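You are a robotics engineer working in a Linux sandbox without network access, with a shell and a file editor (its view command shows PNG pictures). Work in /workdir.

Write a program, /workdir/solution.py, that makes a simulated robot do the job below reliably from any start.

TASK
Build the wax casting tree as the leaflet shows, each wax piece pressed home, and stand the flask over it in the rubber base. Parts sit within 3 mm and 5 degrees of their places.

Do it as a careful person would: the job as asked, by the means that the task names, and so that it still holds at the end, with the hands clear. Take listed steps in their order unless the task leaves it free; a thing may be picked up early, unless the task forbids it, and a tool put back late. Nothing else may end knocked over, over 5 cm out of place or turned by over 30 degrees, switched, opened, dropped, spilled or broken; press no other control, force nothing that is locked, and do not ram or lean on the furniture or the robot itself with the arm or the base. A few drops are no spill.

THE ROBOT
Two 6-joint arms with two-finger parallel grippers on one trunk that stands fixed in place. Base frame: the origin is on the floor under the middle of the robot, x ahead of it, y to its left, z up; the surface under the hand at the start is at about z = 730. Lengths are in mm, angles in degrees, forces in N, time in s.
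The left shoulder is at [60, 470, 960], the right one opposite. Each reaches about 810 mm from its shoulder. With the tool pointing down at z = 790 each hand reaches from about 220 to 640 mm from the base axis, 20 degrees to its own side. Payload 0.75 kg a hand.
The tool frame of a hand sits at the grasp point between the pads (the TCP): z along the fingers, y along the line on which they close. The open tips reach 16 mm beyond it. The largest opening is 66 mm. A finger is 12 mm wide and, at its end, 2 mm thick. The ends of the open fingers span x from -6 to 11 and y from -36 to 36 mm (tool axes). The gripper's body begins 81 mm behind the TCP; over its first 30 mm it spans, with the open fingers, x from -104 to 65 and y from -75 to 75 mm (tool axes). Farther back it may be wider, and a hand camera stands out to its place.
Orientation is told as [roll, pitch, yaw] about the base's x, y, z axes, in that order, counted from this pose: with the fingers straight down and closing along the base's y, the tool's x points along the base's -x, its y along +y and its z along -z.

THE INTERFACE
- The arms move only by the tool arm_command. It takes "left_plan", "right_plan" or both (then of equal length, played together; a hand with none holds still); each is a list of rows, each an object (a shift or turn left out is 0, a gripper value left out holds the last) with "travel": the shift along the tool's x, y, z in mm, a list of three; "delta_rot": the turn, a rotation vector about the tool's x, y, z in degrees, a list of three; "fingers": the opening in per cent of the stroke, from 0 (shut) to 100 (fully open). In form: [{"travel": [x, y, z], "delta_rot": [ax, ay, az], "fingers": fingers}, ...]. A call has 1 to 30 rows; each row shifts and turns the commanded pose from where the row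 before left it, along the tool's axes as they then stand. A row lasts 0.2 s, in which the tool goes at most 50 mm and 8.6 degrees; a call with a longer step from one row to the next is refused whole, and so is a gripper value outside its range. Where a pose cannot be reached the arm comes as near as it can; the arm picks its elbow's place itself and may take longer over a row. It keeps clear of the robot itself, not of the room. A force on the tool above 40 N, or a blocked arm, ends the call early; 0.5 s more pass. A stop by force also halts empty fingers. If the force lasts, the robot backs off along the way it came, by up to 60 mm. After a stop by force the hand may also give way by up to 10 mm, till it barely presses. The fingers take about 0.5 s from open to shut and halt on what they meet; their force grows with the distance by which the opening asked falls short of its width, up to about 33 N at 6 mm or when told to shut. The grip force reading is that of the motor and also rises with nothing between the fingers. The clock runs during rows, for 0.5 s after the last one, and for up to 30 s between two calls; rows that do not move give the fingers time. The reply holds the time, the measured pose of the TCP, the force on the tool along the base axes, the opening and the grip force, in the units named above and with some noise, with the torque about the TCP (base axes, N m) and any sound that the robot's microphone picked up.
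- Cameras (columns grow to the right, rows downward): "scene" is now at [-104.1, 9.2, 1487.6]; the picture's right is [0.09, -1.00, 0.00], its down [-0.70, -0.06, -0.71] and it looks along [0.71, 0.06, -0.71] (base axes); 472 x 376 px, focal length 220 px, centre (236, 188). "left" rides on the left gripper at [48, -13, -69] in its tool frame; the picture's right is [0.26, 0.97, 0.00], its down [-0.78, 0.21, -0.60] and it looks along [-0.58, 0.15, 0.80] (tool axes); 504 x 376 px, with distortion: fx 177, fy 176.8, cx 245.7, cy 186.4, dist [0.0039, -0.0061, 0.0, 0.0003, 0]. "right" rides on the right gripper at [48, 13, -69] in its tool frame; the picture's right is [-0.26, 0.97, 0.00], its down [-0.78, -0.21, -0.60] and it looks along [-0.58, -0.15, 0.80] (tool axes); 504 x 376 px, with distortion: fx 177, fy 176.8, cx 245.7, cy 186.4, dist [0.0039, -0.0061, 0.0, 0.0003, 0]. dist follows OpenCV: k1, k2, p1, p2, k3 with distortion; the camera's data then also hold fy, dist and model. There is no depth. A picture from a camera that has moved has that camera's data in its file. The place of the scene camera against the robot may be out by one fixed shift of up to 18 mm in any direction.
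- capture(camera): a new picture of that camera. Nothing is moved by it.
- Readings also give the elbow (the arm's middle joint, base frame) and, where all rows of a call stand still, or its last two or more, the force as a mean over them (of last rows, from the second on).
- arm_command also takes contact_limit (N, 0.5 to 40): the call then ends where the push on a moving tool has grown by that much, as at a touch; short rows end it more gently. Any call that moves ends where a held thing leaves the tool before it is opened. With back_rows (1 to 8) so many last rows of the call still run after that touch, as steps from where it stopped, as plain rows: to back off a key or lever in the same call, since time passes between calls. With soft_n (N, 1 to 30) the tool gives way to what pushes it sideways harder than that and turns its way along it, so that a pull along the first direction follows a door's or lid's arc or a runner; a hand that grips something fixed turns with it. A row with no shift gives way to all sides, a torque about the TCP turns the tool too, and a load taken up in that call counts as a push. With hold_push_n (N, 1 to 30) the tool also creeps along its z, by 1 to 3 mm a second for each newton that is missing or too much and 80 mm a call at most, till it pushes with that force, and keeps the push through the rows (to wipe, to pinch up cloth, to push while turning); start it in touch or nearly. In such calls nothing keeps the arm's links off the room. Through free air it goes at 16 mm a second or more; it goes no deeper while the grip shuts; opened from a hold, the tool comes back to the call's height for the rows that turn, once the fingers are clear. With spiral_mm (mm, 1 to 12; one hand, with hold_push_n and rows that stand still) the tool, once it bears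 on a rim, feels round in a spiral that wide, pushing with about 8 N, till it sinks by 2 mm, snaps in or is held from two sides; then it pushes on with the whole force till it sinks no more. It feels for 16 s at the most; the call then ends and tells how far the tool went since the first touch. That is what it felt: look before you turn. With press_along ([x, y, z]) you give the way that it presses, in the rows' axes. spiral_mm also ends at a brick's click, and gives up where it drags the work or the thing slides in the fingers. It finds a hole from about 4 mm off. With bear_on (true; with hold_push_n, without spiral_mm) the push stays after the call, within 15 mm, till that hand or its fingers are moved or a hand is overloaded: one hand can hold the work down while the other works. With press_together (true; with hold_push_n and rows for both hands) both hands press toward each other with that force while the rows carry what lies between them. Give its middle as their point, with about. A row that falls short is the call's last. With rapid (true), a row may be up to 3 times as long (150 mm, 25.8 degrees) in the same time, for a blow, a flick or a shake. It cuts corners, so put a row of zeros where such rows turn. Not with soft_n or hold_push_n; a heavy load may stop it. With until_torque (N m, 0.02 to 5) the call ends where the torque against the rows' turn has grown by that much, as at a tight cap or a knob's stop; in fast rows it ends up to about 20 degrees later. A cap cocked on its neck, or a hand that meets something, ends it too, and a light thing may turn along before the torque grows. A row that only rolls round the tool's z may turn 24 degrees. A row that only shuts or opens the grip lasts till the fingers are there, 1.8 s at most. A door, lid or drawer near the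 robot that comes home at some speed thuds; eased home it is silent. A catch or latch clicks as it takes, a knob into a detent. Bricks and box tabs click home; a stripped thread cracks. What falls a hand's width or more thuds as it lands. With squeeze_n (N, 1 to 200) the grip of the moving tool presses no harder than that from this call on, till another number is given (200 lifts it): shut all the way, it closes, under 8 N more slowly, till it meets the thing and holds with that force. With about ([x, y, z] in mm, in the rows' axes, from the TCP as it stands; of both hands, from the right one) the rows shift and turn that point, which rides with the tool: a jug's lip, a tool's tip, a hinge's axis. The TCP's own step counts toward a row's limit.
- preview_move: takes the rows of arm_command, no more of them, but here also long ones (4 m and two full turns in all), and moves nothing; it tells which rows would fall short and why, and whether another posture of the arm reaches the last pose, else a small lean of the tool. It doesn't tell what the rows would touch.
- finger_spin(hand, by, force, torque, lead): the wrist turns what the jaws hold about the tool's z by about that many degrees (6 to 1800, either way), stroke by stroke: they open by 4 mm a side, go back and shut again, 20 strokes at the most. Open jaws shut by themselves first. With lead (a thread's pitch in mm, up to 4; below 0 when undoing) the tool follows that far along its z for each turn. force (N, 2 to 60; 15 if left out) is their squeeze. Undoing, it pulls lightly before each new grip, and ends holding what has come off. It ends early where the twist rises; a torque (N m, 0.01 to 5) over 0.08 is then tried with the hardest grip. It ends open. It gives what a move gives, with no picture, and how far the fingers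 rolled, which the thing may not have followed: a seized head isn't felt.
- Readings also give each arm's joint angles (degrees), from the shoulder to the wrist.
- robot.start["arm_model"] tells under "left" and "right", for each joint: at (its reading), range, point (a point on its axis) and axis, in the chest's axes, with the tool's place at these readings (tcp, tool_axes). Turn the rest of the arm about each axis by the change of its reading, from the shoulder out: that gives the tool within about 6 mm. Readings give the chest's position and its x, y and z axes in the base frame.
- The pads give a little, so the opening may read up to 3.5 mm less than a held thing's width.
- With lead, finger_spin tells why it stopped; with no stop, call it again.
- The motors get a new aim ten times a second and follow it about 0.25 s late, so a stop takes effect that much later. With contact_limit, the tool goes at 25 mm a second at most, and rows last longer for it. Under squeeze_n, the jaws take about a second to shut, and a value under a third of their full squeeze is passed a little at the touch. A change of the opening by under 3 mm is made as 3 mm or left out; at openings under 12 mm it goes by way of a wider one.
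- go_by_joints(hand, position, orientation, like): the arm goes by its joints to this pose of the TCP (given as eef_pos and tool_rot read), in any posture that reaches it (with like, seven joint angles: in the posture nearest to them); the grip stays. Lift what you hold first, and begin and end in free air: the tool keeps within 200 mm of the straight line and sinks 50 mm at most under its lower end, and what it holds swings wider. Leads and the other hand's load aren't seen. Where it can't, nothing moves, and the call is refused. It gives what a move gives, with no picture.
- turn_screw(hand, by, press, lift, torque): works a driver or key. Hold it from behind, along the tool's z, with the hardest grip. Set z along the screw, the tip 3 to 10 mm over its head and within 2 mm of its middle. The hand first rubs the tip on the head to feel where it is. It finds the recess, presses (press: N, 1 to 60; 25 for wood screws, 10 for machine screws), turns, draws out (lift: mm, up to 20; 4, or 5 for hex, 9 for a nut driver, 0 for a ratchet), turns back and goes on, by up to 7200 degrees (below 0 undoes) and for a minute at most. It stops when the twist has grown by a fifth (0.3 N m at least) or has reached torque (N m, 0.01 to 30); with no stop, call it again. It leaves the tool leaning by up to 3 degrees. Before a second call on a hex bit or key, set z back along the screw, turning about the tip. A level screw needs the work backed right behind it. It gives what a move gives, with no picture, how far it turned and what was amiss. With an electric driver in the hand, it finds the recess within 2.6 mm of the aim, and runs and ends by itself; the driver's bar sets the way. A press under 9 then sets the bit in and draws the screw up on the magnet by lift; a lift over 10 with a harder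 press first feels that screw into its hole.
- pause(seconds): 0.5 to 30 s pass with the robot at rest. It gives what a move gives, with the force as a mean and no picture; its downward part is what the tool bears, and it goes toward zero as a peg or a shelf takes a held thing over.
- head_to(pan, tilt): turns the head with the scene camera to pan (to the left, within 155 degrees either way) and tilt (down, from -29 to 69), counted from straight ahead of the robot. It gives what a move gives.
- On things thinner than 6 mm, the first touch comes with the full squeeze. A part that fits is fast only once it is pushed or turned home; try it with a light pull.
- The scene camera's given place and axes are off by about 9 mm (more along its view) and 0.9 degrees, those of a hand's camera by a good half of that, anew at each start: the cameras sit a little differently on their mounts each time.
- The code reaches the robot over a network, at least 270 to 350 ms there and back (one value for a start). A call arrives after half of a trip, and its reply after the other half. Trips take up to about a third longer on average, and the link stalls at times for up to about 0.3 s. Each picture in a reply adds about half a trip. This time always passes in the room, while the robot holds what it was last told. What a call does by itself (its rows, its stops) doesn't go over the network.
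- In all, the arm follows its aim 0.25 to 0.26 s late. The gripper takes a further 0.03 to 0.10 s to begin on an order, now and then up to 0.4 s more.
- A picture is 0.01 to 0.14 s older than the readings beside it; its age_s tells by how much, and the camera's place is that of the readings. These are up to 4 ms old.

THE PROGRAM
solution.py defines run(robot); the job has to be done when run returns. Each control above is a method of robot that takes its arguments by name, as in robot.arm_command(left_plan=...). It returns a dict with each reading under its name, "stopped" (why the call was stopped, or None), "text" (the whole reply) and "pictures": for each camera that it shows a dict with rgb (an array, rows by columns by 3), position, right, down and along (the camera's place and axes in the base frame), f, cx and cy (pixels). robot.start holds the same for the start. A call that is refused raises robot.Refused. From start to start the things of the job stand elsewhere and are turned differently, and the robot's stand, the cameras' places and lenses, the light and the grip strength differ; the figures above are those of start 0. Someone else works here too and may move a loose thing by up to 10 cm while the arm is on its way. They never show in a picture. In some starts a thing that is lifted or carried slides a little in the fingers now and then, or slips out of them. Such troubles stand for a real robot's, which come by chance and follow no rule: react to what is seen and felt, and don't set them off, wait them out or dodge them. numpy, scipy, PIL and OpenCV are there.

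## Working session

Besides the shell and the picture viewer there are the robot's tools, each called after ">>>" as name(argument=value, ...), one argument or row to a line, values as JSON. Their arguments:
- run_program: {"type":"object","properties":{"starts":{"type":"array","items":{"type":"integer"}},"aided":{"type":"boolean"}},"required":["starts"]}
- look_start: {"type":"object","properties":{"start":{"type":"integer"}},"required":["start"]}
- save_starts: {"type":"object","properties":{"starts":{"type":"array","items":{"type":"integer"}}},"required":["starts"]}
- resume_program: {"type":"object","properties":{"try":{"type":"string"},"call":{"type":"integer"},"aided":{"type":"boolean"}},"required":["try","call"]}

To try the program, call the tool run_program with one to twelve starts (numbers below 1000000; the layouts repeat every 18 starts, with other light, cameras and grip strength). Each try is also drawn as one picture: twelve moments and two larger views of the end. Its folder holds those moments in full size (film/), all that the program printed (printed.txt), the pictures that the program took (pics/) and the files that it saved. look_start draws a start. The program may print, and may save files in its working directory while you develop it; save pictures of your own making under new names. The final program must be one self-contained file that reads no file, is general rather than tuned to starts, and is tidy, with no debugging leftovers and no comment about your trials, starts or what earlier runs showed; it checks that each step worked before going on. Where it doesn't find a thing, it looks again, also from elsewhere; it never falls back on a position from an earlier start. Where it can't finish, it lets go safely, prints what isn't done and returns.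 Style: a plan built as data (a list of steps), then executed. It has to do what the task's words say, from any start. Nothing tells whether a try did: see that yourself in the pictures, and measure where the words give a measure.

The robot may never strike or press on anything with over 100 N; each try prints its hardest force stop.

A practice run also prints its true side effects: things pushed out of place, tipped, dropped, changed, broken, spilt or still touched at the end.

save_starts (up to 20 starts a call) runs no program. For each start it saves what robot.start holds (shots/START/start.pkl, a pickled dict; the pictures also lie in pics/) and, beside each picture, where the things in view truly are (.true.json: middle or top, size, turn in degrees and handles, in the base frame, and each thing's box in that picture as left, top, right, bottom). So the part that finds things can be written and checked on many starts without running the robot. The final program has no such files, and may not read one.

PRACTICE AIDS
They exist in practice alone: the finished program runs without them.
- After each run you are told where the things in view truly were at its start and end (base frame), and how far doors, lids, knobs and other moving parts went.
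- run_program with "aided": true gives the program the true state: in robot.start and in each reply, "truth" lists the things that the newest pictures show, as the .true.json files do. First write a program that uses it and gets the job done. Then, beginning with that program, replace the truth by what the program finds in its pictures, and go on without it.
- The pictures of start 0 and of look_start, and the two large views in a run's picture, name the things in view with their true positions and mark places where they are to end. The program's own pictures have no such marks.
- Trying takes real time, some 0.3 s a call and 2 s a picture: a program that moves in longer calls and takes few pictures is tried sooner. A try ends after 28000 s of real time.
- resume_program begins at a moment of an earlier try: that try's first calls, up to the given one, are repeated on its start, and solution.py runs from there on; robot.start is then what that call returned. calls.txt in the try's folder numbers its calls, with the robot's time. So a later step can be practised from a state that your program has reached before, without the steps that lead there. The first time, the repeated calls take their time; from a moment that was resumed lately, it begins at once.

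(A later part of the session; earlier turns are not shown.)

```bash
cd /workdir && cat src/j_handle.py src/k_job.py
```

```text
# ------------------------------------------------------------------------------------ handling

SLIDES = box(range(-7, 8), range(-7, 8), range(-42, 43, 3))
SLIDE_POSES = np.array([shift(x, 0, z) @ spin(angle, EY) for x, z, angle in SLIDES])
# The flask's way into the rim: height over its seat, tilt and sideways shift of its foot.
FLASK_WAY = np.array([(120, 0, 0), (95, 0, 0), (70, 0, 0), (48, 0, 0), (34, 5, -3), (22, 5, -4.5),
                      (9.5, 5, -4.5), (8, 5, 7), (5, 0, 4)])


def settle(arm, goal, point, tolerance):
    """Nudges a point of the hand to where it would be with the tool at the goal."""
    for _ in range(5):
        now = carry(arm.tool.world(), point)
        error = carry(goal, point) - now
        if arm.force[2] > 12:
            raise Trouble(f"the {arm.name} hand has come down on something")
        if np.linalg.norm(error) < tolerance:
            return
        arm.nudge(now, error, np.ones(3))


def confirm(world, arm, body):
    """Makes sure that a thing stands where it is believed to be, or nearly."""
    view = arm.view()
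    if not world.fit(view, arm, [body]) and body.samples:
        body.loosen(spread((3, 3, 1), (4, 4, 8)), shift(*body.shape.middle))
        if not world.fit(view, arm, [body]):
            raise Lost(body)


def reach_for(world, arm, body, grip):
    """Brings the open fingers down round a thing, checking on the way that it is still there."""
    goal = lambda rise: raised(body.world() @ grip.take, rise)
    far = arm.angles_for(np.array([goal(rise) for rise in (70, 55, 40, HOVER)]))
    room = Room(world, arm, grip.opening, alone=True)
    travel(world, arm, next((q for q in far if room.at(q) > 10), arm.exact(goal(HOVER))), grip.opening)
    if Room(world, arm, grip.opening, spare=[body]).at(arm.exact(goal(0))) < 1:
        park(world, world.other(arm))
    last, pinch = 2 * grip.low, carry(inverse(grip.hold), grip.frame[:3, 3])
    confirm(world, arm, body)
    try:
        for rise, step in ((18, 10), (last, 4)):
            arm.slide(goal(rise), step)
            confirm(world, arm, body)
        settle(arm, goal(last), pinch, 1.0)
    except Trouble:
        withdraw(arm, grip.opening)
        raise
    if grip.low:
        arm.press(goal(-1), carry(goal(0), pinch), 2)


def shut_on(arm, body, grip):
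    arm.grip(0, rest=5)
    if abs(arm.gap - grip.width) > 1.5 + 0.1 * grip.width:
        withdraw(arm, grip.opening)
        raise Lost(body)


def withdraw(arm, gap, rise=HOVER + 10):
    arm.grip(gap, rest=4)
    arm.slide(raised(arm.tool.world(), rise), 6)


def pick(world, move):
    arm, body, grip = move.arm, move.body, move.grip
    reach_for(world, arm, body, grip)
    shut_on(arm, body, grip)
    body.T = body.T @ spin(grip.askew)
    body.attach(arm.tool)
    arm.move, arm.weight = move, FLASK_WEIGHT * (body is world.flask)
    turning = 6 if grip.aligns[2] < 5 else 0.6 if body.name in RACKS else 2
    body.loosen(spread((0.7, 2, 0.5), (3, 2, turning)), grip.frame)
    body.pin(inverse(grip.hold), spread((50, 0.25, 50), grip.aligns), grip.frame)
    arm.slide(shift(z=HOVER) @ arm.tool.world(), 4)
    check_hold(arm)
    study(world, arm, [arm])


def study(world, arm, eyes, slack=1.0):
    """Finds anew how the thing sits in the fingers, allowing for ever larger slides."""
    body, grip, views = arm.held, arm.move.grip.frame, [(eye, eye.view()) for eye in eyes]
    for sweep, mm, degrees in ((False, 1.2 * slack, 4 * slack), (True, 1.2, 4), (False, 5, 15)):
        if sweep and body is not world.flask:
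            slides = grip @ SLIDE_POSES @ inverse(grip)
            scores = sum(view.scan(body, [body], world.scene(eye), body.world() @ slides) for eye, view in views)
            body.T = body.T @ slides[np.argmax(scores - 0.0005 * np.abs(SLIDES).sum(1))]
        body.loosen(spread((mm, 0.2, mm), (0.4, degrees, 0.1 if body.name in RACKS else degrees / 3)), grip)
        found, clear = False, True
        for eye, view in views:
            found |= world.fit(view, eye, [body])
            clear &= body.samples < 40 or body.support > body.least + 0.1 and body.footing > 0.45
        if found and clear:
            return
    if not found and body is not world.flask:
        raise Lost(body)


def post_observer(world, arm, seat):
    """Takes the free hand's camera to where it sees best how the held thing leans between the fingers."""
    mouth, size = carry(seat.world(), seat.depth * EZ), arm.held.shape.radius
    across = arm.tool.world()[:3, 1]

    def doubt(eyes):
        rays = (eyes - mouth)[:, None] / 130
        square = (rays ** 2).sum(-1, keepdims=True)
        sureness = (np.eye(3) - rays * rays.transpose(0, 2, 1) / square) / square + np.outer(across, across)
        return np.sqrt(np.diagonal(np.linalg.inv(sureness + 0.02 * np.eye(3)), axis1=1, axis2=2) @ [1, 1, 0.5]) / 2

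    heights, ignored = ([1, 60, 120], world.things) if arm.held is world.flask else ([1, 10, 22], [arm.held])
    points = mouth + np.vstack([np.outer(heights, EZ), np.c_[circle(3.5, 4)[1:], np.full(4, heights[1] / 2)]])
    return watch(world, world.other(arm), points, (50 + 1.5 * size, 330), doubt, ignored=ignored)


def lower(world, move, eyes):
    """Feels a peg down to the mouth of its seat; tells whether it got there in line."""
    arm, seat = move.arm, move.seat
    arm.slide(move.goal(seat.depth + 9), 4, relax=False)
    study(world, arm, eyes, 0.3)
    for _ in range(14):
        error = carry(seat.world(), seat.depth * EZ) - arm.held.position
        height, aside = -error[2], np.hypot(*error[:2])
        if height < 0.2:
            return aside < 2
        error[2] = np.clip(-1 - height, -2.5, 0) if aside < 0.7 + 0.2 * height else np.clip(2 - height, -2, 1)
        arm.nudge(arm.held.position, error, np.array([1, 1, 0.7]))
        check_hold(arm)
        if height > 2:
            arm.trim()
    return height < 1.5


def hook_in(world, move, eyes):
    """Lowers the flask over the tree, tilts its far edge into the rim, draws it against that and rights it.

    The arm's bias is learnt on the long way down; a second try starts just above the rim.
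    """
    arm, seat = move.arm, move.seat
    way, start = unit((arm.held.middle - arm.tool.position) * [1, 1, 0]), move.miss()[1]
    for height, tilt, aside in FLASK_WAY[FLASK_WAY[:, 0] < max(start - 10, 23)]:
        foot = carry(seat.world(), height * EZ)
        tip = shift(*foot + aside * way - move.bias) @ spin(tilt, np.cross(EZ, way)) @ shift(*-foot)
        arm.slide(tip @ move.goal(height), 4 if height > 40 else 2, relax=False)
        check_hold(arm)
        if height > seat.depth and start > 50:
            study(world, arm, eyes, 0.3)
            move.bias += 0.6 * (arm.held.position - carry(seat.world(), height * EZ) - aside * way)
    return True


def snapped(world):
    return any("snap" in sound for sound in world.sounds)


def enter(move):
    """Wiggles the thing down into its seat with a light push."""
    for force, sway in ((4, 2.5), (4, 3.5), (5, 4)):
        move.arm.press(move.goal(move.miss()[1] - 2), move.body.position, force, sway)
        check_hold(move.arm)
        aside, height = move.miss()
        if height < 2.5 or aside > move.seat.play + 0.5:
            return


def press_home(world, move):
    """Presses ever harder, as long as the thing stays in line, until it snaps."""
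    for force in range(8, 25, 4):
        aside, height = move.miss()
        if snapped(world) or aside > 4.5 or height < -3.5:
            return
        move.arm.press(move.goal(height - 0.7), move.body.position, force)
        check_hold(move.arm)


def sink(world, move, eyes):
    """Works a thing home from the mouth of its seat, looking after each push; tells whether it got there."""
    world.sounds, down = [], False
    for push in range(4):
        if down:
            press_home(world, move)
        else:
            enter(move)
        move.arm.slacken()
        world.base.loosen(spread((0.3, 0.3, 0), (0, 0, 0.7)))
        if snapped(world):
            return True
        study(world, move.arm, eyes)
        aside, height = move.miss()
        if aside > move.seat.play or not -3 < height < move.seat.depth - 3:
            return False
        if height < 2 and not move.seat.snaps:
            return True
        down = move.seat.snaps and (height < 2.5 or push > 0)
    return False


def back_off(move):
    """Lifts the held thing straight up if it is in its seat or just over it."""
    aside, height = move.miss()
    if aside < 15 and height < move.seat.rise - 5:
        move.arm.slide(shift(z=move.seat.rise - height) @ move.arm.tool.world(), 4)


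def insert(world, move):
    """Takes the held thing to its seat and presses it home."""
    arm, body, seat = move.arm, move.body, move.seat
    approach = hook_in if body is world.flask else lower
    back_off(move)
    travel(world, arm, arm.exact(move.goal(seat.rise)))
    eyes = [world.other(arm), arm] if post_observer(world, arm, seat) else [arm]
    for attempt in range(3):
        study(world, arm, eyes)
        if headroom(world, arm, body, arm.gap, move.goal(0)) < attempt - 1.5:
            raise Trouble(f"the {body.name} sits askew in the fingers")
        if approach(world, move, eyes) and sink(world, move, eyes):
            return
        arm.slide(shift(z=seat.depth + 14 - move.miss()[1]) @ arm.tool.world(), 4)
    raise Trouble(f"the {body.name} does not go in")


def let_go(arm, parent):
    if arm.weight:
        arm.weight = 0
        arm.slacken()
    arm.held.attach(parent)
    arm.move = None


def release(world, move):
    """Lets go of a thing in its seat, and looks whether it stays there."""
    arm, body, seat = move.arm, move.body, move.seat
    let_go(arm, seat.parent)
    turn_ = wrap(heading(inverse(seat.T) @ body.T), 90 if body in (world.red, world.green) else 360)
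    body.reset(seat.parent, seat.T @ spin(turn_), spread(0.2 if seat.snaps else 0.7, (0.5, 0.5, 1)))
    seat.filled = body.placed = seat.snaps
    withdraw(arm, arm.gap + 10)
    confirm(world, arm, body)
    if np.abs(move.miss()).max() > 2.5:
        raise Trouble(f"the {body.name} is not in its seat")
    seat.filled, body.placed = True, seat.parent is not world.board


def lay_down(world, arm):
    """Sets the held thing down on a bare part of the board."""
    body = arm.held
    back_off(arm.move)
    foot = np.r_[body.middle[:2], carry(body.world(), body.shape.corners)[:, 2].min()]
    spots = carry(world.board.world(), box(range(-130, 100, 30), range(-290, 100, 30), [0]))
    goals = np.array([shift(*(spot - foot)) @ arm.tool.world() for spot in spots])
    room = Room(world, arm, arm.gap + 10, alone=True)
    costs = reach_cost(arm, goals, (0, HOVER)) + np.linalg.norm(spots - foot, axis=1) / 100
    index = cheapest(costs, lambda i: 60 - 3 * room.at(arm.angles_for(shift(z=20) @ goals[i])[0], 20))[1]
    if index:
        travel(world, arm, arm.exact(shift(z=HOVER) @ goals[index]))
        arm.slide(goals[index], 3)
    let_go(arm, world.board)
    world.things.remove(body)
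    withdraw(arm, arm.gap + 10)


def put_away(world, arm):
    """Frees a hand: a flat piece goes back into a rack if it can, anything else onto the board."""
    with contextlib.suppress(Trouble):
        back_off(arm.move)
        move = plan_stow(world, arm)
        if move:
            arm.move = move
            insert(world, move)
            release(world, move)
    if arm.held:
        lay_down(world, arm)


def turn_tree(world, handle, angle):
    """Turns the tree with its base, by its topmost part, until it stands at an angle to the board."""
    base = world.base
    for _ in range(4):
        change = angle - heading(inverse(world.board.world()) @ world.red.world())
        if abs(change) < (6 if angle else 2.5):
            return
        arm, grip, arc = plan_turn(world, handle, change)
        reach_for(world, arm, handle, grip)
        shut_on(arm, handle, grip)
        start = arm.tool.world()
        arm.follow([arm.exact(T @ start) for T in arc[1:]])
        base.T = base.T @ spin(heading(arm.tool.world() @ inverse(start)))
        base.loosen(spread((0.5, 0.5, 0), (0, 0, 3)))
        world.board.loosen(spread((1, 1, 0), (0, 0, 0.3)))
        arm.slacken()
        withdraw(arm, grip.opening)
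        confirm(world, arm, base)
    raise Trouble("the tree does not turn")


# ----------------------------------------------------------------------------------------- job

def write_off(world, body):
    """Forgets the place of a thing that was moved or has slipped; what is left in the fingers is laid down."""
    for arm in world.arms:
        if arm.held is body and arm.gap > 1.2:
            lay_down(world, arm)
        elif arm.held is body:
            let_go(arm, world.board)
    world.things = [thing for thing in world.things if thing is not body]


def find_missing(world):
    for body in itertools.chain(*reversed(world.stock.values())):
        if not body.placed and (body not in world.things or body.name in LOOSE and body.misses >= 2):
            find(world, body)


def fill(world, name, seats):
    """Fills each of the seats with a thing of the given kind.

    After a setback the step is tried again; after two in a row the thing is gripped or sought anew.
    """
    move, in_a_row, setbacks = None, 0, 0
    while not all(seat.filled for seat in seats):
        try:
            if not (move and move.arm.held):
                find_missing(world)
                move = plan_step(world, name, seats)
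                pick(world, move)
            insert(world, move)
            release(world, move)
            in_a_row = 0
        except Trouble as trouble:
            in_a_row, setbacks = in_a_row + 1, setbacks + 1
            if setbacks > 6 + len(seats):
                raise
            print(f"Trying again: {trouble}.")
            if isinstance(trouble, Lost) and not trouble.body.placed:
                write_off(world, trouble.body)
            elif in_a_row % 2 == 0 and move and move.arm.held:
                put_away(world, move.arm)
            elif in_a_row % 2 == 0 and move and not move.body.placed:
                write_off(world, move.body)


def take_stance(world):
    world.builder, angle = plan_stance(world)
    turn_tree(world, world.red, angle)


def give_up(world):
    """Puts down what the hands hold, if need be where it is, and takes them clear."""
    for arm in world.arms:
        with contextlib.suppress(Trouble):
            if arm.held:
                put_away(world, arm)
        with contextlib.suppress(Trouble):
            if arm.held:
                let_go(arm, world.board)
                withdraw(arm, arm.gap + 10)
    with contextlib.suppress(Trouble):
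        clear_hands(world)


def make_plan(world):
    """The leaflet's steps, as (what, action, arguments)."""
    square, flat, any_way = (0, 90, 180, 270), (0, 180), range(0, 360, 15)
    trunk = lambda parent, top: [Seat(parent, shift(z=top - PEG), square)]
    cups = lambda parent, places, top: [Seat(parent, shift(x, y, top - PEG), flat) for x, y in places]
    rim = [Seat(world.base, shift(z=BASE_FLOOR), any_way, BASE_RIM - BASE_FLOOR, rise=140, play=5, snaps=False)]
    return [
        ("find the board", find_board, ()),
        ("find the tiers and the flask", find_missing, ()),
        ("press the red tier into the base", fill, ("red", trunk(world.base, BOSS_TOP))),
        ("bring the cups within reach", take_stance, ()),
        ("press the rings into the red cups", fill, ("ring", cups(world.red, RED_CUPS, RED_CUP_TOP))),
        ("press the green tier into the red one", fill, ("green", trunk(world.red, RED_TOP))),
        ("press the leaves into the green cups", fill, ("leaf", cups(world.green, GREEN_CUPS, GREEN_CUP_TOP))),
        ("press the fan into the top", fill, ("fan", cups(world.green, [(0, 0)], GREEN_TOP))),
        ("leave the tree square to the board", turn_tree, (world.stock["fan"][0], 0)),
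        ("stand the flask in the base", fill, ("flask", rim)),
        ("take the hands clear", clear_hands, ()),
    ]


def run(robot):
    world = World(robot)
    plan = make_plan(world)
    for number, (what, action, arguments) in enumerate(plan):
        try:
            action(world, *arguments)
        except Trouble as trouble:
            print(f"Giving up: {trouble}. Not done: " + "; ".join(step[0] for step in plan[number:]) + ".")
            give_up(world)
            return
        print(f"Done: {what}.")
```

```bash
cd /workdir && cat src/a_geometry.py src/b_models.py src/c_belief.py
```

```text
"""Builds the wax casting tree and stands the flask over it.

Every thing is a solid model whose outline is fitted to the camera pictures. One Kalman filter
holds the places of the things together with the errors of the arms and of the cameras.
Lengths are in mm and joint angles in degrees.
"""
import contextlib
import functools
import itertools

import cv2
import numpy as np
from scipy.linalg import block_diag
from scipy.spatial import ConvexHull
from scipy.spatial.distance import cdist
from scipy.spatial.transform import Rotation

# ------------------------------------------------------------------------------------ geometry

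EX, EY, EZ = np.eye(3)
DEG = np.pi / 180


class Trouble(Exception):
    """A step could not be done."""


def unit(v):
    return v / np.maximum(np.linalg.norm(v, axis=-1, keepdims=True), 1e-12)


def skew(v):
    return np.array([[0, -v[2], v[1]], [v[2], 0, -v[0]], [-v[1], v[0], 0]])


def turn(vector):
    """The rotation matrix of a rotation vector in radians."""
    angle = max(np.linalg.norm(vector), 1e-12)
    K = skew(np.asarray(vector) / angle)
    return np.eye(3) + np.sin(angle) * K + (1 - np.cos(angle)) * K @ K


def pose(R=np.eye(3), p=(0, 0, 0)):
    T = np.eye(4)
    T[:3, :3], T[:3, 3] = R, p
    return T


def shift(x=0, y=0, z=0):
    return pose(p=(x, y, z))


def spin(degrees, axis=EZ):
    return pose(turn(axis * degrees * DEG))


def inverse(T):
    return pose(T[:3, :3].T, -T[:3, :3].T @ T[:3, 3])


def carry(T, points):
    return np.asarray(points) @ T[:3, :3].T + T[:3, 3]


def twist(x):
    return pose(turn(x[3:]), x[:3])


def untwist(T):
    return np.r_[T[:3, 3], Rotation.from_matrix(T[:3, :3]).as_rotvec()]


def adjoint(T):
    R = T[:3, :3]
    return np.block([[R, skew(T[:3, 3]) @ R], [np.zeros((3, 3)), R]])


def between(A, B, share):
    return A @ twist(share * untwist(inverse(A) @ B))


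def heading(T):
    return np.arctan2(T[1, 0], T[0, 0]) / DEG


def angle_between(a, b):
    return np.arccos(np.clip(unit(a) @ unit(b), -1, 1)) / DEG


def wrap(angle, period=360):
    return (angle + period / 2) % period - period / 2


def spread(mm, degrees):
    """Six standard deviations of a pose; each argument is one number or three."""
    return np.r_[np.ones(3) * mm, np.ones(3) * degrees * DEG]


def distinct(rows, cell):
    """One of the rows for each cell of a grid."""
    return rows[np.unique(np.round(rows / cell) + 0.0, axis=0, return_index=True)[1]]


def box(*ranges):
    return np.array(list(itertools.product(*ranges)), float)


def circle(radius, sides):
    t = np.arange(sides + 1) * 2 * np.pi / sides
    return radius * (1 + (np.pi / sides) ** 2 / 3) * np.c_[np.cos(t), np.sin(t)]


def rod(a, b, radius, end_radius=None, sides=16):
    a, b = np.array(a, float), np.array(b, float)
    along = unit(b - a)
    across = unit(np.cross(along, EY if abs(along[1]) < 0.9 else EX))
    rim = circle(1, sides)[1:] @ [across, np.cross(along, across)]
    return np.vstack([a + radius * rim, b + (end_radius or radius) * rim])


def post(x, y, low, high, radius, end_radius=None, sides=16):
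    return rod([x, y, low], [x, y, high], radius, end_radius, sides)


def lathe(section, sides):
    """The convex pieces of a ring whose section is given as (radius, z) corners."""
    rims = np.array([np.c_[circle(r, sides), np.full(sides + 1, z)] for r, z in section])
    return [rims[:, i:i + 2].reshape(-1, 3) for i in range(sides)]


def tube(inner, outer, low, high, sides=36):
    return lathe(list(itertools.product((inner, outer), (low, high))), sides)


def loft(sections):
    return [np.vstack(pair) for pair in zip(sections, sections[1:])]


class Shape:
    """A solid made of convex parts, given as (material, list of corner arrays) pairs."""

    def __init__(self, *groups):
        self.parts = [corners for _, parts in groups for corners in parts]
        self.material = np.array([material for material, parts in groups for _ in parts])
        self.faces, balls, edges = [], [], []
        for number, corners in enumerate(self.parts):
            hull = ConvexHull(corners)
            normals = hull.equations[:, :3]
            self.faces.append(distinct(hull.equations, 1e-4))
            middle = (corners.min(0) + corners.max(0)) / 2
            balls.append([*middle, np.linalg.norm(corners - middle, axis=1).max()])
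            edges += [[*corners[face[i - 1]], *corners[face[i - 2]], *normals[f], *normals[other], number]
                      for f, face in enumerate(hull.simplices) for i, other in enumerate(hull.neighbors[f])
                      if other > f and normals[f] @ normals[other] < 0.99999]
        most = max(map(len, self.faces))
        self.planes = np.array([np.vstack([p, np.tile(p[0], (most - len(p), 1))]) for p in self.faces])
        self.balls, self.edges = np.array(balls), np.array(edges)
        self.corners = np.vstack(self.parts)
        self.middle, self.half = (self.corners.min(0) + self.corners.max(0)) / 2, np.ptp(self.corners, axis=0) / 2
        self.radius = np.linalg.norm(self.corners - self.middle, axis=1).max()
        self.probes = distinct(self.corners, 2 + self.radius / 12)

    def cast(self, eye, rays):
        """Distance, material and surface normal where each ray first meets the solid."""
        offset = self.balls[:, :3] - eye
        tangent = (offset ** 2).sum(1) - self.balls[:, 3] ** 2
        near = offset @ rays.T > np.where(tangent > 0, np.sqrt(np.abs(tangent)), -np.inf)[:, None]
        nearness, material, normal = np.full(len(rays), 1e-9), np.full(len(rays), ROOM), np.zeros_like(rays)
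        for part in np.flatnonzero(near.any(1)):
            ray, normals = np.flatnonzero(near[part]), self.faces[part][:, :3]
            height = normals @ eye + self.faces[part][:, 3] + 1e-9
            crossing = (normals / -height[:, None]) @ rays[ray].T
            entries = crossing[height > 0]
            entry = entries.min(0) if len(entries) else 0
            hit = entry > np.maximum(crossing[height < 0].max(0), nearness[ray])
            if hit.any():
                nearness[ray[hit]], material[ray[hit]] = entry[hit], self.material[part]
                normal[ray[hit]] = normals[height > 0][entries[:, hit].argmin(0)]
        return 1 / nearness, material, normal

    def outline(self, eye, step):
        """Points on the outline and the creases, a given angle apart, with their outward normals."""
        a, b, first, second = np.split(self.edges[:, :12], 4, axis=1)
        front, other = ((eye - a) * first).sum(1) > 0, ((eye - a) * second).sum(1) > 0
        keep = (front != other) | (front & ((first * second).sum(1) < 0.5))
        a, b, outward, part = a[keep], b[keep], (first + second)[keep], self.edges[keep, 12].astype(int)
        length = np.linalg.norm(unit(a - eye) - unit(b - eye), axis=1) / step
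        ends = np.r_[0, np.cumsum(length)]
        at = np.arange(0.5, ends[-1])
        i = np.searchsorted(ends, at) - 1
        points = a[i] + ((at - ends[i]) / length[i])[:, None] * (b - a)[i]
        normals = unit(np.cross((b - a)[i], points - eye))
        normals *= np.sign((normals * outward[i]).sum(1) + 1e-9)[:, None]
        return points, normals, self.material[part[i]]

    def filling(self, step):
        """A grid of points that fills the solid."""
        grid = self.middle + box(*[np.arange(step / 2 - half, half, step) for half in self.half])
        return grid[np.any([(grid @ p[:, :3].T + p[:, 3]).max(1) < 0 for p in self.planes], axis=0)]

    def clearance(self, points, radii, within):
        """A lower bound of the distance between the solid and a set of balls."""
        near = (np.abs(points - self.middle) - self.half).max(1) - radii < within
        if not near.any():
            return within
        points, radii = points[near], radii[near]
        rough = np.linalg.norm(points[:, None] - self.balls[:, :3], axis=2) - self.balls[:, 3]
        i, part = np.nonzero(rough - radii[:, None] < within)
        planes = self.planes[part]
        distance = (np.einsum("nfj,nj->nf", planes[..., :3], points[i]) + planes[..., 3]).max(1)
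        return (np.maximum(distance, rough[i, part]) - radii[i]).min(initial=within)


# -------------------------------------------------------------------------------------- models

ROOM, TABLE, BOARD, WOOD, YELLOW, RED, GREEN, RUBBER, STEEL, SHADE, HOLE, FINGER, ROBOT = range(13)
# How each material looks beside the board: log(R/G), log(G/B) and a share of log brightness.
LOOKS = np.array([[-0.15, -0.15, 0.2], [-0.05, 0.1, 0.25], [0, 0, 0], [0.15, 0.2, 0.1], [0.05, 0.7, 0.15],
                  [0.9, -0.15, -0.1], [-0.9, 0.25, 0.05], [-0.25, -0.25, -0.35], [-0.08, -0.08, -0.15],
                  [-0.08, -0.08, -0.45], [0, 0, -0.7], [-0.25, -0.25, -0.35], [-0.25, -0.25, -0.35]])

PEG = 9.0
BOSS_TOP, BASE_FLOOR, BASE_RIM, RACK_TOP = 22.0, 8.0, 20.0, 14.0
RED_TOP, RED_CUP_TOP, GREEN_TOP, GREEN_CUP_TOP = 45.5, 29.2, 53.5, 40.5
RED_CUPS = [(27, 0), (0, 27), (-27, 0), (0, -27)]
GREEN_CUPS = [(17.7, 17.7), (-17.7, 17.7), (-17.7, -17.7), (17.7, -17.7)]
RACKS = {"ring": [(-110, y) for y in (290, 240, 190, 140)],
         "leaf": [(-20, y) for y in (290, 240, 190, 140)],
         "fan": [(70, 190)]}
LOOSE = ("red", "green", "flask")
PUCKS = [(-105, -135), (-105, -225)]
FLASK_RADIUS, FLASK_BORE, FLASK_HEIGHT, FLASK_WEIGHT = 44.3, 42.3, 140.0, 4.5
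FLASK_HOLES = [(angle + 15 * (row % 2), 30 + 20 * row) for row in range(5) for angle in range(0, 360, 30)]


def round_hole(x, y, z):
    return post(x, y, z - 0.1, z + 0.05, 2.2, sides=12)


def square_hole(x, y, z):
    return box((x - 3.1, x + 3.1), (y - 3.1, y + 3.1), (z - 0.1, z + 0.05))


def tier(colour, trunk, hole, cups, cup_top):
    low = cup_top - 12.5
    return Shape((colour, [box((-2.7, 2.7), (-2.7, 2.7), (0, PEG)), *trunk]),
                 (colour, [post(x, y, low, cup_top, 5.1) for x, y in cups]),
                 (colour, [rod([0, 0, low - 4.7], [x, y, low + 0.5], 2.3, sides=8) for x, y in cups]),
                 (HOLE, [hole] + [round_hole(x, y, cup_top) for x, y in cups]))


def flat_piece(sections):
    stem = [post(0, 0, 0.1, PEG, 1.85, 2, sides=12), post(0, 0, PEG, 14, 3.55, 1.95, sides=12)]
    return Shape((YELLOW, stem + loft(sections)))


def blade(taper, widths):
    """A leaf-like piece with a lens-shaped section, from its half widths at several heights."""
    lens = np.sign(circle(1, 12)[1:]) * np.abs(circle(1, 12)[1:]) ** 0.8
    return flat_piece([np.c_[lens * [2 + taper * (width - 7), width], np.full(12, z)] for z, width in widths])


def band():
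    section = [(side * share, radius) for side in (-1, 1) for share, radius in ((0.7, 9.3), (1, 10.1), (0.65, 10.9))]
    return flat_piece([np.array([[x * (3.07 + 0.66 * z), radius * y, 24.9 + radius * z] for x, radius in section])
                       for y, z in circle(1, 20)])


def finger(side, grow=0.0):
    """One finger in the tool's frame, with the jaws shut."""
    sections = [(16 + grow, -1.2, 7.9, 1.1), (-20, -13.6, 15.4, 17.1), (-38, -19.6, 19.2, 24.4),
                (-48, -23, 28.1, 25.4), (-54, -25, 27.8, 26), (-60, -23.5, 23.2, 27.9), (-81, -17, 17, 26)]
    parts = loft([box((far - grow, near + grow), side * np.array([1.55 - 0.09 * z - grow, back + grow]), (z,))
                  for z, far, near, back in sections])
    return Shape((ROBOT if grow else FINGER, parts[:2]), (ROBOT, parts[2:]))


SHAPES = {
    "board": Shape((BOARD, [box((-180, 140), (-330, 330), (-9, 0))]),
                   (WOOD, [box((x - 11, x + 11), (120, 310), (0, RACK_TOP)) for (x, _), *_ in RACKS.values()]),
                   (WOOD, tube(52.6, 59.9, 0, 6) + [post(x, y, 0, RACK_TOP, 14) for x, y in PUCKS]),
                   (HOLE, [round_hole(x, y, RACK_TOP) for holes in RACKS.values() for x, y in holes]),
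                   (HOLE, [square_hole(x, y, RACK_TOP) for x, y in PUCKS])),
    "base": Shape((RUBBER, tube(45, 52, 0, BASE_RIM) + [post(0, 0, 0, BASE_FLOOR, 48), post(0, 0, 0, BOSS_TOP, 12)]),
                  (HOLE, [square_hole(0, 0, BOSS_TOP)])),
    "red": tier(RED, [post(0, 0, PEG, RED_TOP, 5.9), post(0, 0, 34, RED_TOP, 6.8)],
                square_hole(0, 0, RED_TOP), RED_CUPS, RED_CUP_TOP),
    "green": tier(GREEN, [post(0, 0, PEG, GREEN_TOP, 5.9)], round_hole(0, 0, GREEN_TOP), GREEN_CUPS, GREEN_CUP_TOP),
    "ring": band(),
    "leaf": blade(0.09, [(13, 0.9), (16, 3.2), (20, 6.5), (25, 8.2), (30, 7.9), (35, 6.2), (39, 3.9), (43.4, 0.4)]),
    "fan": blade(0, [(13, 1.45), (18, 2.45), (24, 4.45), (30, 7.5), (35, 10.5), (38, 9.8), (40.9, 2.2)]),
    "flask": Shape((STEEL, tube(FLASK_BORE, FLASK_RADIUS, 0, FLASK_HEIGHT)),
                   (SHADE, tube(FLASK_BORE - 0.1, FLASK_BORE + 0.1, 0, FLASK_HEIGHT - 0.1)),
                   (HOLE, [carry(spin(angle), rod([FLASK_RADIUS, 0, z], [FLASK_RADIUS + 0.15, 0, z], 4.7, sides=10))
                           for angle, z in FLASK_HOLES])),
    "table": Shape((TABLE, [box((-215, 330), (-370, 900), (-40, -9))])),
    "leaflet": Shape((ROOM, [np.vstack([box((150, 230), (-330, 330), (-9,)), box((200, 230), (-330, 330), (265,))])])),
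    "platform": Shape((ROBOT, [box((-300, 203), (-630, 630), (755, 835)), box((-300, -60), (-90, 90), (835, 1550))])),
}


# -------------------------------------------------------------------------------------- belief

class Belief:
    """The covariance of all that is uncertain. Each node owns some entries of the error state."""

    def __init__(self):
        self.nodes, self.P = [], np.zeros((0, 0))

    def add(self, node, sigma):
        self.nodes.append(node)
        self.P = block_diag(self.P, np.diag(sigma ** 2))
        return slice(len(self.P) - len(sigma), len(self.P))

    def root(self):
        values, vectors = np.linalg.eigh(self.P)
        return vectors * np.sqrt(np.maximum(values, 0))

    def correct(self, x, P):
        for node in self.nodes:
            node.absorb(x[node.slot])
        self.P = (P + P.T) / 2

    def measure(self, H, error, sigma):
        gain = self.P @ H.T @ np.linalg.inv(H @ self.P @ H.T + np.diag(sigma ** 2))
        self.correct(gain @ error, self.P - gain @ H @ self.P)


class Frame:
    """A pose on a parent frame; with sigma it is uncertain and part of the belief."""

    def __init__(self, belief, parent, T, sigma=None):
        self.belief, self.parent, self.T = belief, parent, T
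        self.slot = None if sigma is None else belief.add(self, sigma)

    def absorb(self, x):
        self.T = self.T @ twist(x)

    def world(self, x=None):
        T = self.T if x is None or self.slot is None else self.T @ twist(x[self.slot])
        return self.parent.world(x) @ T if self.parent else T

    @property
    def position(self):
        return self.world()[:3, 3]

    def jacobian(self):
        """The twist of this frame, in the world's axes, for each entry of the error state."""
        J = self.parent.jacobian() if self.parent else np.zeros((6, len(self.belief.P)))
        if self.slot is not None:
            J[:, self.slot] += adjoint(self.world())
        return J

    def doubt(self, other):
        """The standard deviations of this frame's pose against another frame."""
        J = adjoint(inverse(self.world())) @ (self.jacobian() - other.jacobian())
        return np.sqrt(np.diag(J @ self.belief.P @ J.T))

    def loosen(self, sigma, at=np.eye(4)):
        """Allows for an unknown movement, told in the axes of the local pose `at`."""
        A = adjoint(at) * sigma
        self.belief.P[self.slot, self.slot] += A @ A.T

    def reset(self, parent, T, sigma, at=np.eye(4)):
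        self.parent, self.T = parent, T
        self.belief.P[self.slot, :] = self.belief.P[:, self.slot] = 0
        self.loosen(sigma, at)

    def attach(self, parent):
        """Hands the frame over to another parent without moving it."""
        T, F = self.world(), np.eye(len(self.belief.P))
        F[self.slot] = adjoint(inverse(T)) @ (self.jacobian() - parent.jacobian())
        self.belief.P = F @ self.belief.P @ F.T
        self.parent, self.T = parent, inverse(parent.world()) @ T

    def pin(self, T, sigma, at=np.eye(4)):
        """Takes the pose on the parent to be T, as firmly as sigma says in the axes of `at`."""
        H = np.zeros((6, len(self.belief.P)))
        H[:, self.slot] = adjoint(inverse(at))
        self.belief.measure(H, untwist(inverse(self.T @ at) @ T @ at), sigma)


class Body(Frame):
    """A solid at a frame.

    support: the share of its outline found in the last picture, of which `least` is needed to accept it.
    footing: the same for its peg alone.
    """

    def __init__(self, belief, name, shape, parent, T, sigma=None):
        super().__init__(belief, parent, T, sigma)
        self.name, self.shape = name, shape
        self.support = self.footing = self.samples = self.misses = 0
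        self.placed, self.least = False, 0.3 if name == "flask" else 0.4

    @property
    def middle(self):
        return carry(self.world(), self.shape.middle)
```

```bash
cd /workdir && cat src/e_arm.py src/f_world.py
```

```text
# ---------------------------------------------------------------------------------------- arms

JOINTS = [0, 1, 3, 4, 5, 6]
TOOL_DOWN = np.diag([-1.0, 1.0, -1.0])
FULL_GAP = 66.0
STOPS = np.array([180, 69.5, 180, 180, 180, 180])


def picture_pose(picture):
    axes = np.c_[picture["right"], picture["down"], picture["along"]]
    return pose(Rotation.from_matrix(axes).as_matrix(), picture["position"])


def within_limits(q):
    return ((q > [-100, -60, 21, -150, 12, -168]) & (q < [100, 67, 150, 150, 120, 168])).all(-1)


class Kinematics:
    """A six-joint arm with a spherical wrist, as the robot's own model describes it."""

    def __init__(self, model, chest):
        self.at, self.range = np.array(model["at"])[JOINTS], np.array(model["range"])[JOINTS]
        self.points, self.axes = np.array(model["point"])[JOINTS] + chest, unit(np.array(model["axis"])[JOINTS])
        self.tool = pose(Rotation.from_matrix(np.array(model["tool_axes"]).T).as_matrix(), model["tcp"] + chest)
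        self.tool, self.points, self.axes = self.chain(np.zeros(6))
        self.at = np.zeros(6)
        self.shoulder, elbow, wrist = self.points[[1, 2, 4]]
        self.upper, self.fore = elbow - self.shoulder, wrist - elbow
        self.wrist = carry(inverse(self.tool), wrist)
        self.signs = np.sign([self.axes[0, 2], self.axes[3] @ self.fore, self.axes[5] @ self.fore])

    def chain(self, q):
        """The tool's pose and each joint's point and axis."""
        T, points, axes = np.eye(4), [], []
        for point, axis, angle in zip(self.points, self.axes, (q - self.at) * DEG):
            points.append(carry(T, point))
            axes.append(T[:3, :3] @ axis)
            R = turn(axis * angle)
            T = T @ pose(R, point - R @ point)
        return T @ self.tool, np.array(points), np.array(axes)

    def forward(self, q):
        return self.chain(q)[0]

    def solve(self, poses):
        """Joint angles, elbow up and wrist bent down, for tool poses; NaN where out of reach."""
        poses = np.reshape(poses, (-1, 4, 4))
        x, y, z = (poses[:, :3, :3] @ self.wrist + poses[:, :3, 3] - self.shoulder).T
        a, b, far = np.linalg.norm(self.upper), np.linalg.norm(self.fore), np.sqrt(x * x + y * y + z * z)
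        rise, azimuth = np.arctan2(z, np.hypot(x, y)), np.arctan2(y, x)
        upper = rise + np.arccos(np.clip((a * a + far * far - b * b) / (2 * a * far), -1, 1))
        fore = rise - np.arccos(np.clip((b * b + far * far - a * a) / (2 * b * far), -1, 1))
        shoulder = np.arctan2(self.upper[2], self.upper[0]) - upper
        pitch = np.arctan2(self.fore[2], self.fore[0]) - fore
        forearm = Rotation.from_euler("ZY", np.c_[azimuth, pitch])
        wrist = forearm.inv() * Rotation.from_matrix(poses[:, :3, :3] @ self.tool[:3, :3].T)
        roll, bend, spin_ = wrist.as_euler("ZYZ").T
        q = np.c_[azimuth * self.signs[0], shoulder, pitch - shoulder,
                  roll * self.signs[1], bend, spin_ * self.signs[2]] / DEG
        q[far > a + b - 1] = np.nan
        return q

    def polish(self, q, T, rounds=2):
        """Newton steps that bring joint angles onto a tool pose."""
        for _ in range(rounds):
            now, points, axes = self.chain(q)
            J = np.vstack([np.cross(axes, now[:3, 3] - points).T, 200 * axes.T])
            error = np.r_[T[:3, 3] - now[:3, 3], 200 * Rotation.from_matrix(T[:3, :3] @ now[:3, :3].T).as_rotvec()]
            q = q + J.T @ np.linalg.solve(J @ J.T + 25 * np.eye(6), error) / DEG
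        return q


class Joints:
    """The end of an arm's chain: the joint readings, their offsets and their flex under gravity."""

    def __init__(self, belief, kinematics):
        self.belief, self.kinematics = belief, kinematics
        self.q, self.errors = np.zeros(6), np.zeros(10)
        self.slot = belief.add(self, np.r_[np.full(6, 1.3), np.full(4, 0.5)] * DEG)
        self.cache = None, None

    def absorb(self, x):
        self.errors = self.errors + x / DEG

    def effects(self, q):
        """The change of each joint angle for each error."""
        upper, fore = np.sin(q[1] * DEG), np.sin((q[1] + q[2]) * DEG)
        ahead, (roll, bend) = np.cos((q[1] + q[2]) * DEG), q[3:5] * DEG
        hand = fore * np.cos(bend) + ahead * np.sin(bend) * np.cos(roll)
        loads = [(0.6 * upper + 0.4 * fore + 0.1 * hand), 0.8 * fore + 0.2 * hand,
                 -fore * np.sin(bend) * np.sin(roll), fore * np.cos(bend) * np.cos(roll) + ahead * np.sin(bend)]
        return np.c_[np.eye(6), np.eye(6)[:, 1:5] * loads]

    def offset(self, q):
        return self.effects(q) @ self.errors

    def chain(self, x=None):
        q = self.q + self.effects(self.q) @ (self.errors if x is None else self.errors + x[self.slot] / DEG)
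        if not np.array_equal(q, self.cache[0]):
            self.cache = q, self.kinematics.chain(q)
        return self.cache[1]

    def world(self, x=None):
        return self.chain(x)[0]

    def jacobian(self):
        _, points, axes = self.chain()
        J = np.zeros((6, len(self.belief.P)))
        J[:, self.slot] = np.vstack([np.cross(points, axes).T, axes.T]) @ self.effects(self.q)
        return J


# Each joint is a spring (N m a degree) between its aim and its angle. Within a band of lag (degrees)
# friction holds it and it only creeps (time constant in s); the readings show a share of that friction.
STIFFNESS = np.array([3.5, 3.75, 7.3, 1.1, 2.4, 0.9])
BAND = np.array([[-0.125, -1.5, -0.39, -0.19, -0.2, -0.18], [0.125, 0.89, 0.31, 0.19, 0.2, 0.18]])
CREEP = np.array([10, 50, 10, 12, 12, 12])
FRICTION_SHOWN = 0.57
NUDGES = np.array(list(itertools.product(range(-3, 4), repeat=3)))
WANDER = spread(0.5, 0.15)
FINGERS = [finger(side) for side in (-1, 1)]
FINGER_COVERS = [finger(side, grow=0.9) for side in (-1, 1)]
HOUSING = Shape((ROBOT, [box((-27, 27), (-76, 76), (-128, -81)), box((-104, -20), (-23, 23), (-155, -88)),
                         post(0, 0, -235, -128, 32, sides=8)]))
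LINK = Shape((ROBOT, [post(0, 0, -20, 320, 32, sides=8)]))


def finger_balls(shape):
    """Balls (x, y, z, radius) that trace the surface of a finger."""
    balls = []
    for part in shape.parts:
        low, high = part.reshape(2, 4, 3)
        for share in np.linspace(0, 1, 10 if part[:, 2].max() > 0 else 2, endpoint=False):
            corners = low + share * (high - low)
            balls += [[*(a + b) / 2, 0] for a, b in itertools.combinations_with_replacement(corners, 2)]
    return np.unique(np.round(balls, 2), axis=0)


FINGER_BALLS = [finger_balls(shape) for shape in FINGERS]
HOUSING_BALLS = np.array([[x, y, z, 14] for x in (-14, 14) for y in range(-64, 65, 16) for z in (-94, -115)]
                         + [[x, y, z, 15] for x in (-91, -68, -40) for y in (-10, 10) for z in (-103, -124, -142)]
                         + [[0, 0, z, 36] for z in (-150, -175, -200)], float)


class Arm:
    """One arm with its gripper and camera."""

    def __init__(self, world, name):
        self.world, self.name, self.belief = world, name, world.belief
        start, belief = world.robot.start, world.belief
        self.kinematics = Kinematics(start["arm_model"][name], np.array(start["chest position"]))
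        self.joints = Joints(belief, self.kinematics)
        self.tool = Frame(belief, self.joints, np.eye(4), WANDER)
        self.fingers = [Body(belief, "finger", shape, self.tool, np.eye(4)) for shape in FINGERS]
        self.covers = [Body(belief, "finger", shape, self.tool, np.eye(4)) for shape in FINGER_COVERS]
        self.links = [Body(belief, "link", LINK, None, np.eye(4)) for _ in range(2)]
        self.housing = Body(belief, "housing", HOUSING, self.tool, np.eye(4))
        self.parts = self.covers + [self.housing] + self.links
        self.move, self.weight, self.droop = None, 0, np.zeros(6)
        self.read(start)
        self.mount = inverse(self.kinematics.forward(self.q)) @ picture_pose(start["pictures"][name])
        self.camera = Frame(belief, self.tool, self.mount, spread((3, 3, 8), 0.5))
        self.command = self.q.copy()
        View(start["pictures"][name], self.camera).fit(self.fingers, self.fingers, world.rng)

    @property
    def q(self):
        return self.joints.q

    @property
    def held(self):
        return self.move and self.move.body

    def read(self, reply):
        R = Rotation.from_euler("xyz", reply[self.name + "_tool_rot"], degrees=True).as_matrix() @ TOOL_DOWN
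        angles = np.array(reply[self.name + "_joint angles"])[JOINTS]
        self.moved_to(self.kinematics.polish(angles, pose(R, reply[self.name + "_eef_pos"])))
        self.gap = reply[self.name + "_finger_gap"]
        self.force = np.array(reply.get(self.name + "_mean force", reply[self.name + "_force"]))
        _, points, axes = self.joints.chain()
        torques = np.cross(axes, points[4] - points) @ self.force / 1000 + axes @ reply[self.name + "_torque"]
        self.lag = -(torques / STIFFNESS + self.droop) / FRICTION_SHOWN
        for side, plain, cover in zip((-1, 1), self.fingers, self.covers):
            plain.T = cover.T = shift(y=side * self.gap / 2)

    def moved_to(self, q):
        """Takes new joint readings; what was learnt of the local error fades with the distance."""
        kept, slot, P = np.exp(-np.linalg.norm(q - self.q) / 60), self.tool.slot, self.belief.P
        P[slot, :] *= kept
        P[:, slot] *= kept
        self.tool.loosen(WANDER * np.sqrt(1 - kept ** 2))
        self.tool.T, self.joints.q = twist(kept * untwist(self.tool.T)), q
        _, points, axes = self.joints.chain()
        for link, a, b in zip(self.links, points[[1, 2]], points[[2, 4]]):
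            link.T = pose(np.c_[np.cross(axes[1], unit(b - a)), axes[1], unit(b - a)], a)

    def view(self):
        picture = self.world.ask("capture", camera=self.name)["pictures"][self.name]
        self.moved_to(self.kinematics.polish(self.q, picture_pose(picture) @ inverse(self.mount)))
        return View(picture, self.camera)

    def pose_at(self, q):
        return self.kinematics.forward(q + self.joints.offset(q)) @ self.tool.T

    def angles_for(self, poses):
        """The joint readings at which the tool truly stands at these poses; NaN where it cannot."""
        q = self.kinematics.solve(poses @ inverse(self.tool.T)) - self.joints.offset(self.q)
        q[~within_limits(q)] = np.nan
        return q

    def exact(self, T):
        q = self.kinematics.solve(T @ inverse(self.tool.T))[0]
        if np.isnan(q).any():
            raise Trouble(f"the {self.name} arm cannot reach")
        q = self.kinematics.polish(q, T @ inverse(self.tool.T))
        return q - self.joints.offset(q - self.joints.offset(q))

    def balls(self, q, gap, load):
        """Points and radii that cover the arm and the points of its load."""
        T, points, _ = self.kinematics.chain(q + self.joints.offset(q))
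        x, y, z = self.camera.T[:3, 3]
        local = np.vstack([FINGER_BALLS[0] - [0, gap / 2, 0, 0], FINGER_BALLS[1] + [0, gap / 2, 0, 0], HOUSING_BALLS,
                           [[self.mount[0, 3] + 6, self.mount[1, 3], self.mount[2, 3] - 7, 15], [x, y, z, 4]],
                           np.c_[load, np.zeros(len(load))]])
        links = np.vstack([np.linspace(points[4], points[2], 8), np.linspace(points[2], points[1], 8)[1:5]])
        return (np.vstack([carry(T @ self.tool.T, local[:, :3]), links]),
                np.r_[local[:, 3], np.full(len(links), 38)])

    def droop_at(self, q):
        """How far ahead each joint has to be aimed to bear the weight of the held thing."""
        if not self.weight:
            return np.zeros(6)
        T, points, axes = self.kinematics.chain(q)
        levers = np.cross(axes, carry(T @ self.held.T, self.held.shape.middle) - points)[:, 2]
        return self.weight * levers / 1000 / STIFFNESS

    def send(self, commands, gap=None):
        """Plays joint commands, a row for each; tells whether all of them ran."""
        rows, last = [], self.kinematics.forward(self.command + self.droop)
        for command in commands:
            self.droop = self.droop_at(command)
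            goal = self.kinematics.forward(command + self.droop)
            step = untwist(inverse(last) @ goal)
            count = int(max(np.linalg.norm(step[:3]) / 49, np.linalg.norm(step[3:]) / DEG / 8.4)) + 1
            for left in range(count, 0, -1):
                step = untwist(inverse(last) @ goal) / left
                step[:3] = step[:3].round(1)
                rows.append({"travel": step[:3].tolist(), "delta_rot": (step[3:] / DEG).tolist()})
                last = last @ twist(step)
        if gap is not None:
            rows[0]["fingers"] = float(np.clip(100 * gap / FULL_GAP, 0, 100))
        self.command = np.array(commands[-1])
        return self.play(rows, last)

    def play(self, rows, goal):
        for first in range(0, len(rows), 30):
            reply = self.world.ask("arm_command", **{self.name + "_plan": rows[first:first + 30]})
            if reply["stopped"] or "out of reach" in reply["text"]:
                self.command = self.q - self.droop
                return False
        self.command = self.kinematics.polish(self.command + self.droop, goal) - self.droop
        return True

    def follow(self, path, gap=None, relax=True):
        """Moves along a joint path, aiming ahead of each joint by as much as its friction needs."""
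        aims, lag = [], np.clip(self.command - self.q, *BAND)
        for before, q in zip([self.q, *path], path):
            lag = np.clip(lag + (q - before) * 20, *BAND)
            aims.append(q + lag)
        lead = int(abs(aims[0][1] - path[0][1] - self.command[1] + self.q[1]) / 0.8)
        aims = list(np.linspace(self.command, aims[0], lead + 2)[1:]) + aims[1:]
        done = self.send(aims + [aims[-1]] + [path[-1] if relax else aims[-1]] * 3, gap)
        self.trim()
        return done

    def trim(self):
        """In free air and without a weight the force readings tell where the joints are really aimed."""
        if not self.weight and (np.abs(self.lag - np.clip(self.lag, *BAND)) < 0.4).all():
            self.command += 0.4 * (self.q + self.lag - self.command)

    def levers(self, point):
        """The shift of a point of the hand for one degree of each joint."""
        _, points, axes = self.joints.chain()
        return np.cross(axes, point - points).T * DEG

    def per_mm(self, q):
        """The turn of each joint that shifts the tool by one mm along each axis."""
        T, points, axes = self.kinematics.chain(q)
        return np.linalg.inv(np.vstack([np.cross(axes, T[:3, 3] - points).T * DEG, axes.T]))[:, :3]

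    def nudge(self, point, error, weights):
        """Shifts the aim so that slip and creep will carry a point of the hand by `error`.

        The aim is not turned, as the robot follows small turns only coarsely.
        """
        T, per_mm = self.joints.world(), self.per_mm(self.q)
        lag, best = (self.lag + self.command - self.q) / 2, np.zeros(3)
        band = np.minimum(BAND[0], lag), np.maximum(BAND[1], lag)
        for size in (3, 1, 0.3, 0.1):
            shifts = best + size * NUDGES
            lags = lag + shifts @ per_mm.T
            moves = lags - np.clip(lags, *band) * np.exp(-2 / CREEP)
            misses = (moves @ self.levers(point).T - error) * weights
            best = shifts[((misses ** 2).sum(1) + 0.01 * (shifts ** 2).sum(1)).argmin()]
        travel = (best @ T[:3, :3]).round(1)
        goal = self.kinematics.forward(self.command + self.droop) @ shift(*travel)
        if not self.play([{"travel": travel.tolist()}, {}, {}], goal):
            raise Trouble(f"the {self.name} arm was stopped")

    def press(self, goal, point, force, sway=0):
        """Aims at a pose such that a point of the hand bears straight down, wiggling by sway (mm) to free it."""
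        goal = self.exact(goal)
        torques = self.levers(point).T @ (-force * EZ) / DEG / 1000
        aim = goal + torques / STIFFNESS + np.clip((goal - self.q) * 5, *BAND)
        wiggle = np.vstack([circle(0.5 * sway, 5), circle(sway, 5)[1:]]) if sway else np.zeros((1, 2))
        aims = [aim + self.per_mm(aim)[:, :2] @ side for side in wiggle]
        self.send([np.minimum(q, STOPS) for q in [(self.command + aim) / 2, *aims, aim, aim]])

    def slacken(self):
        self.send(list(np.linspace(self.command, self.q, 4)[1:]) + [self.q] * 2)

    def grip(self, gap, rest=3):
        self.send([self.command] * rest, gap)

    def glide(self, a, b, speed=30):
        """A joint path from a to b that starts and ends gently; speed is in mm a row."""
        step = untwist(inverse(self.kinematics.forward(a)) @ self.kinematics.forward(b))
        length = max(np.linalg.norm(step[:3]), 5.5 * np.linalg.norm(step[3:]) / DEG, 4.5 * np.abs(b - a).max())
        share = np.linspace(0, 1, int(1.3 * length / speed) + 3)[1:]
        return list(a + np.outer(share - 0.6 * np.sin(2 * np.pi * share) / (2 * np.pi), b - a))

    def slide(self, goal, step=5, relax=True):
        """Moves the tool along a straight line; step is in mm a row."""
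        start = self.tool.world()
        way = untwist(inverse(start) @ goal)
        count = int(max(np.linalg.norm(way[:3]), 2 * np.linalg.norm(way[3:]) / DEG) / step) + 1
        if not self.follow([self.exact(between(start, goal, (i + 1) / count)) for i in range(count)], relax=relax):
            raise Trouble(f"the {self.name} arm was stopped")


def lean(azimuth, tilt, roll=0):
    """The tool pointing down, tilted towards an azimuth with its camera beneath, then rolled."""
    return spin(azimuth) @ spin(-tilt, EY) @ pose(TOOL_DOWN) @ spin(roll)


# --------------------------------------------------------------------------------------- world

class Lost(Trouble):
    """A thing has to be sought anew."""

    def __init__(self, body, how="is not where it was"):
        super().__init__(f"the {body.name} {how}")
        self.body = body


class World:
    """The robot and what it knows of the things on the table."""

    def __init__(self, robot):
        self.robot, self.belief, self.rng = robot, Belief(), np.random.default_rng(0)
        self.left, self.right = self.arms = [Arm(self, name) for name in ("left", "right")]
        self.board = self.body("board", None, np.eye(4), spread(1, 1))
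        self.base = self.body("base", self.board, np.eye(4), spread((0.6, 0.6, 0.1), (0.1, 0.1, 0.4)))
        self.stock = {name: [self.body(name, self.board, shift(x, y, RACK_TOP - PEG), spread(0.2, (0.5, 0.5, 0.3)))
                             for x, y in holes] for name, holes in RACKS.items()}
        self.stock |= {name: [self.body(name, self.board, np.eye(4), spread(1, 1))] for name in LOOSE}
        self.red, self.green, self.flask = (self.stock[name][0] for name in LOOSE)
        self.things, self.fixtures, self.sounds = [], [self.body("platform", None, np.eye(4))], []
        self.head = self.builder = None

    def body(self, name, parent, T, sigma=None):
        return Body(self.belief, name, SHAPES[name], parent, T, sigma)

    def ask(self, control, **arguments):
        """Calls the robot and takes in the readings and sounds of its reply."""
        try:
            reply = getattr(self.robot, control)(**arguments)
        except self.robot.Refused as reason:
            raise Trouble(f"{control} was refused: {reason}") from None
        if reply.get("heard"):
            self.sounds.append(reply["heard"])
        for arm in self.arms:
            if arm.name + "_eef_pos" in reply:
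                arm.read(reply)
        return reply

    def other(self, arm):
        return self.right if arm is self.left else self.left

    def scene(self, eye=None):
        parts = [part for arm in self.arms for part in arm.parts if arm is not eye or part not in arm.links]
        return self.things + self.fixtures + parts

    def fit(self, view, eye=None, needed=()):
        """Fits all known things to a picture, and counts how often a thing was missed in its place."""
        found = view.fit(self.things, self.scene(eye), self.rng, needed)
        for body in self.things:
            if found and body.samples > 60 and not 0.15 < body.support < 0.3:
                body.misses = body.misses + 1 if body.support < 0.2 else 0
        return found
```

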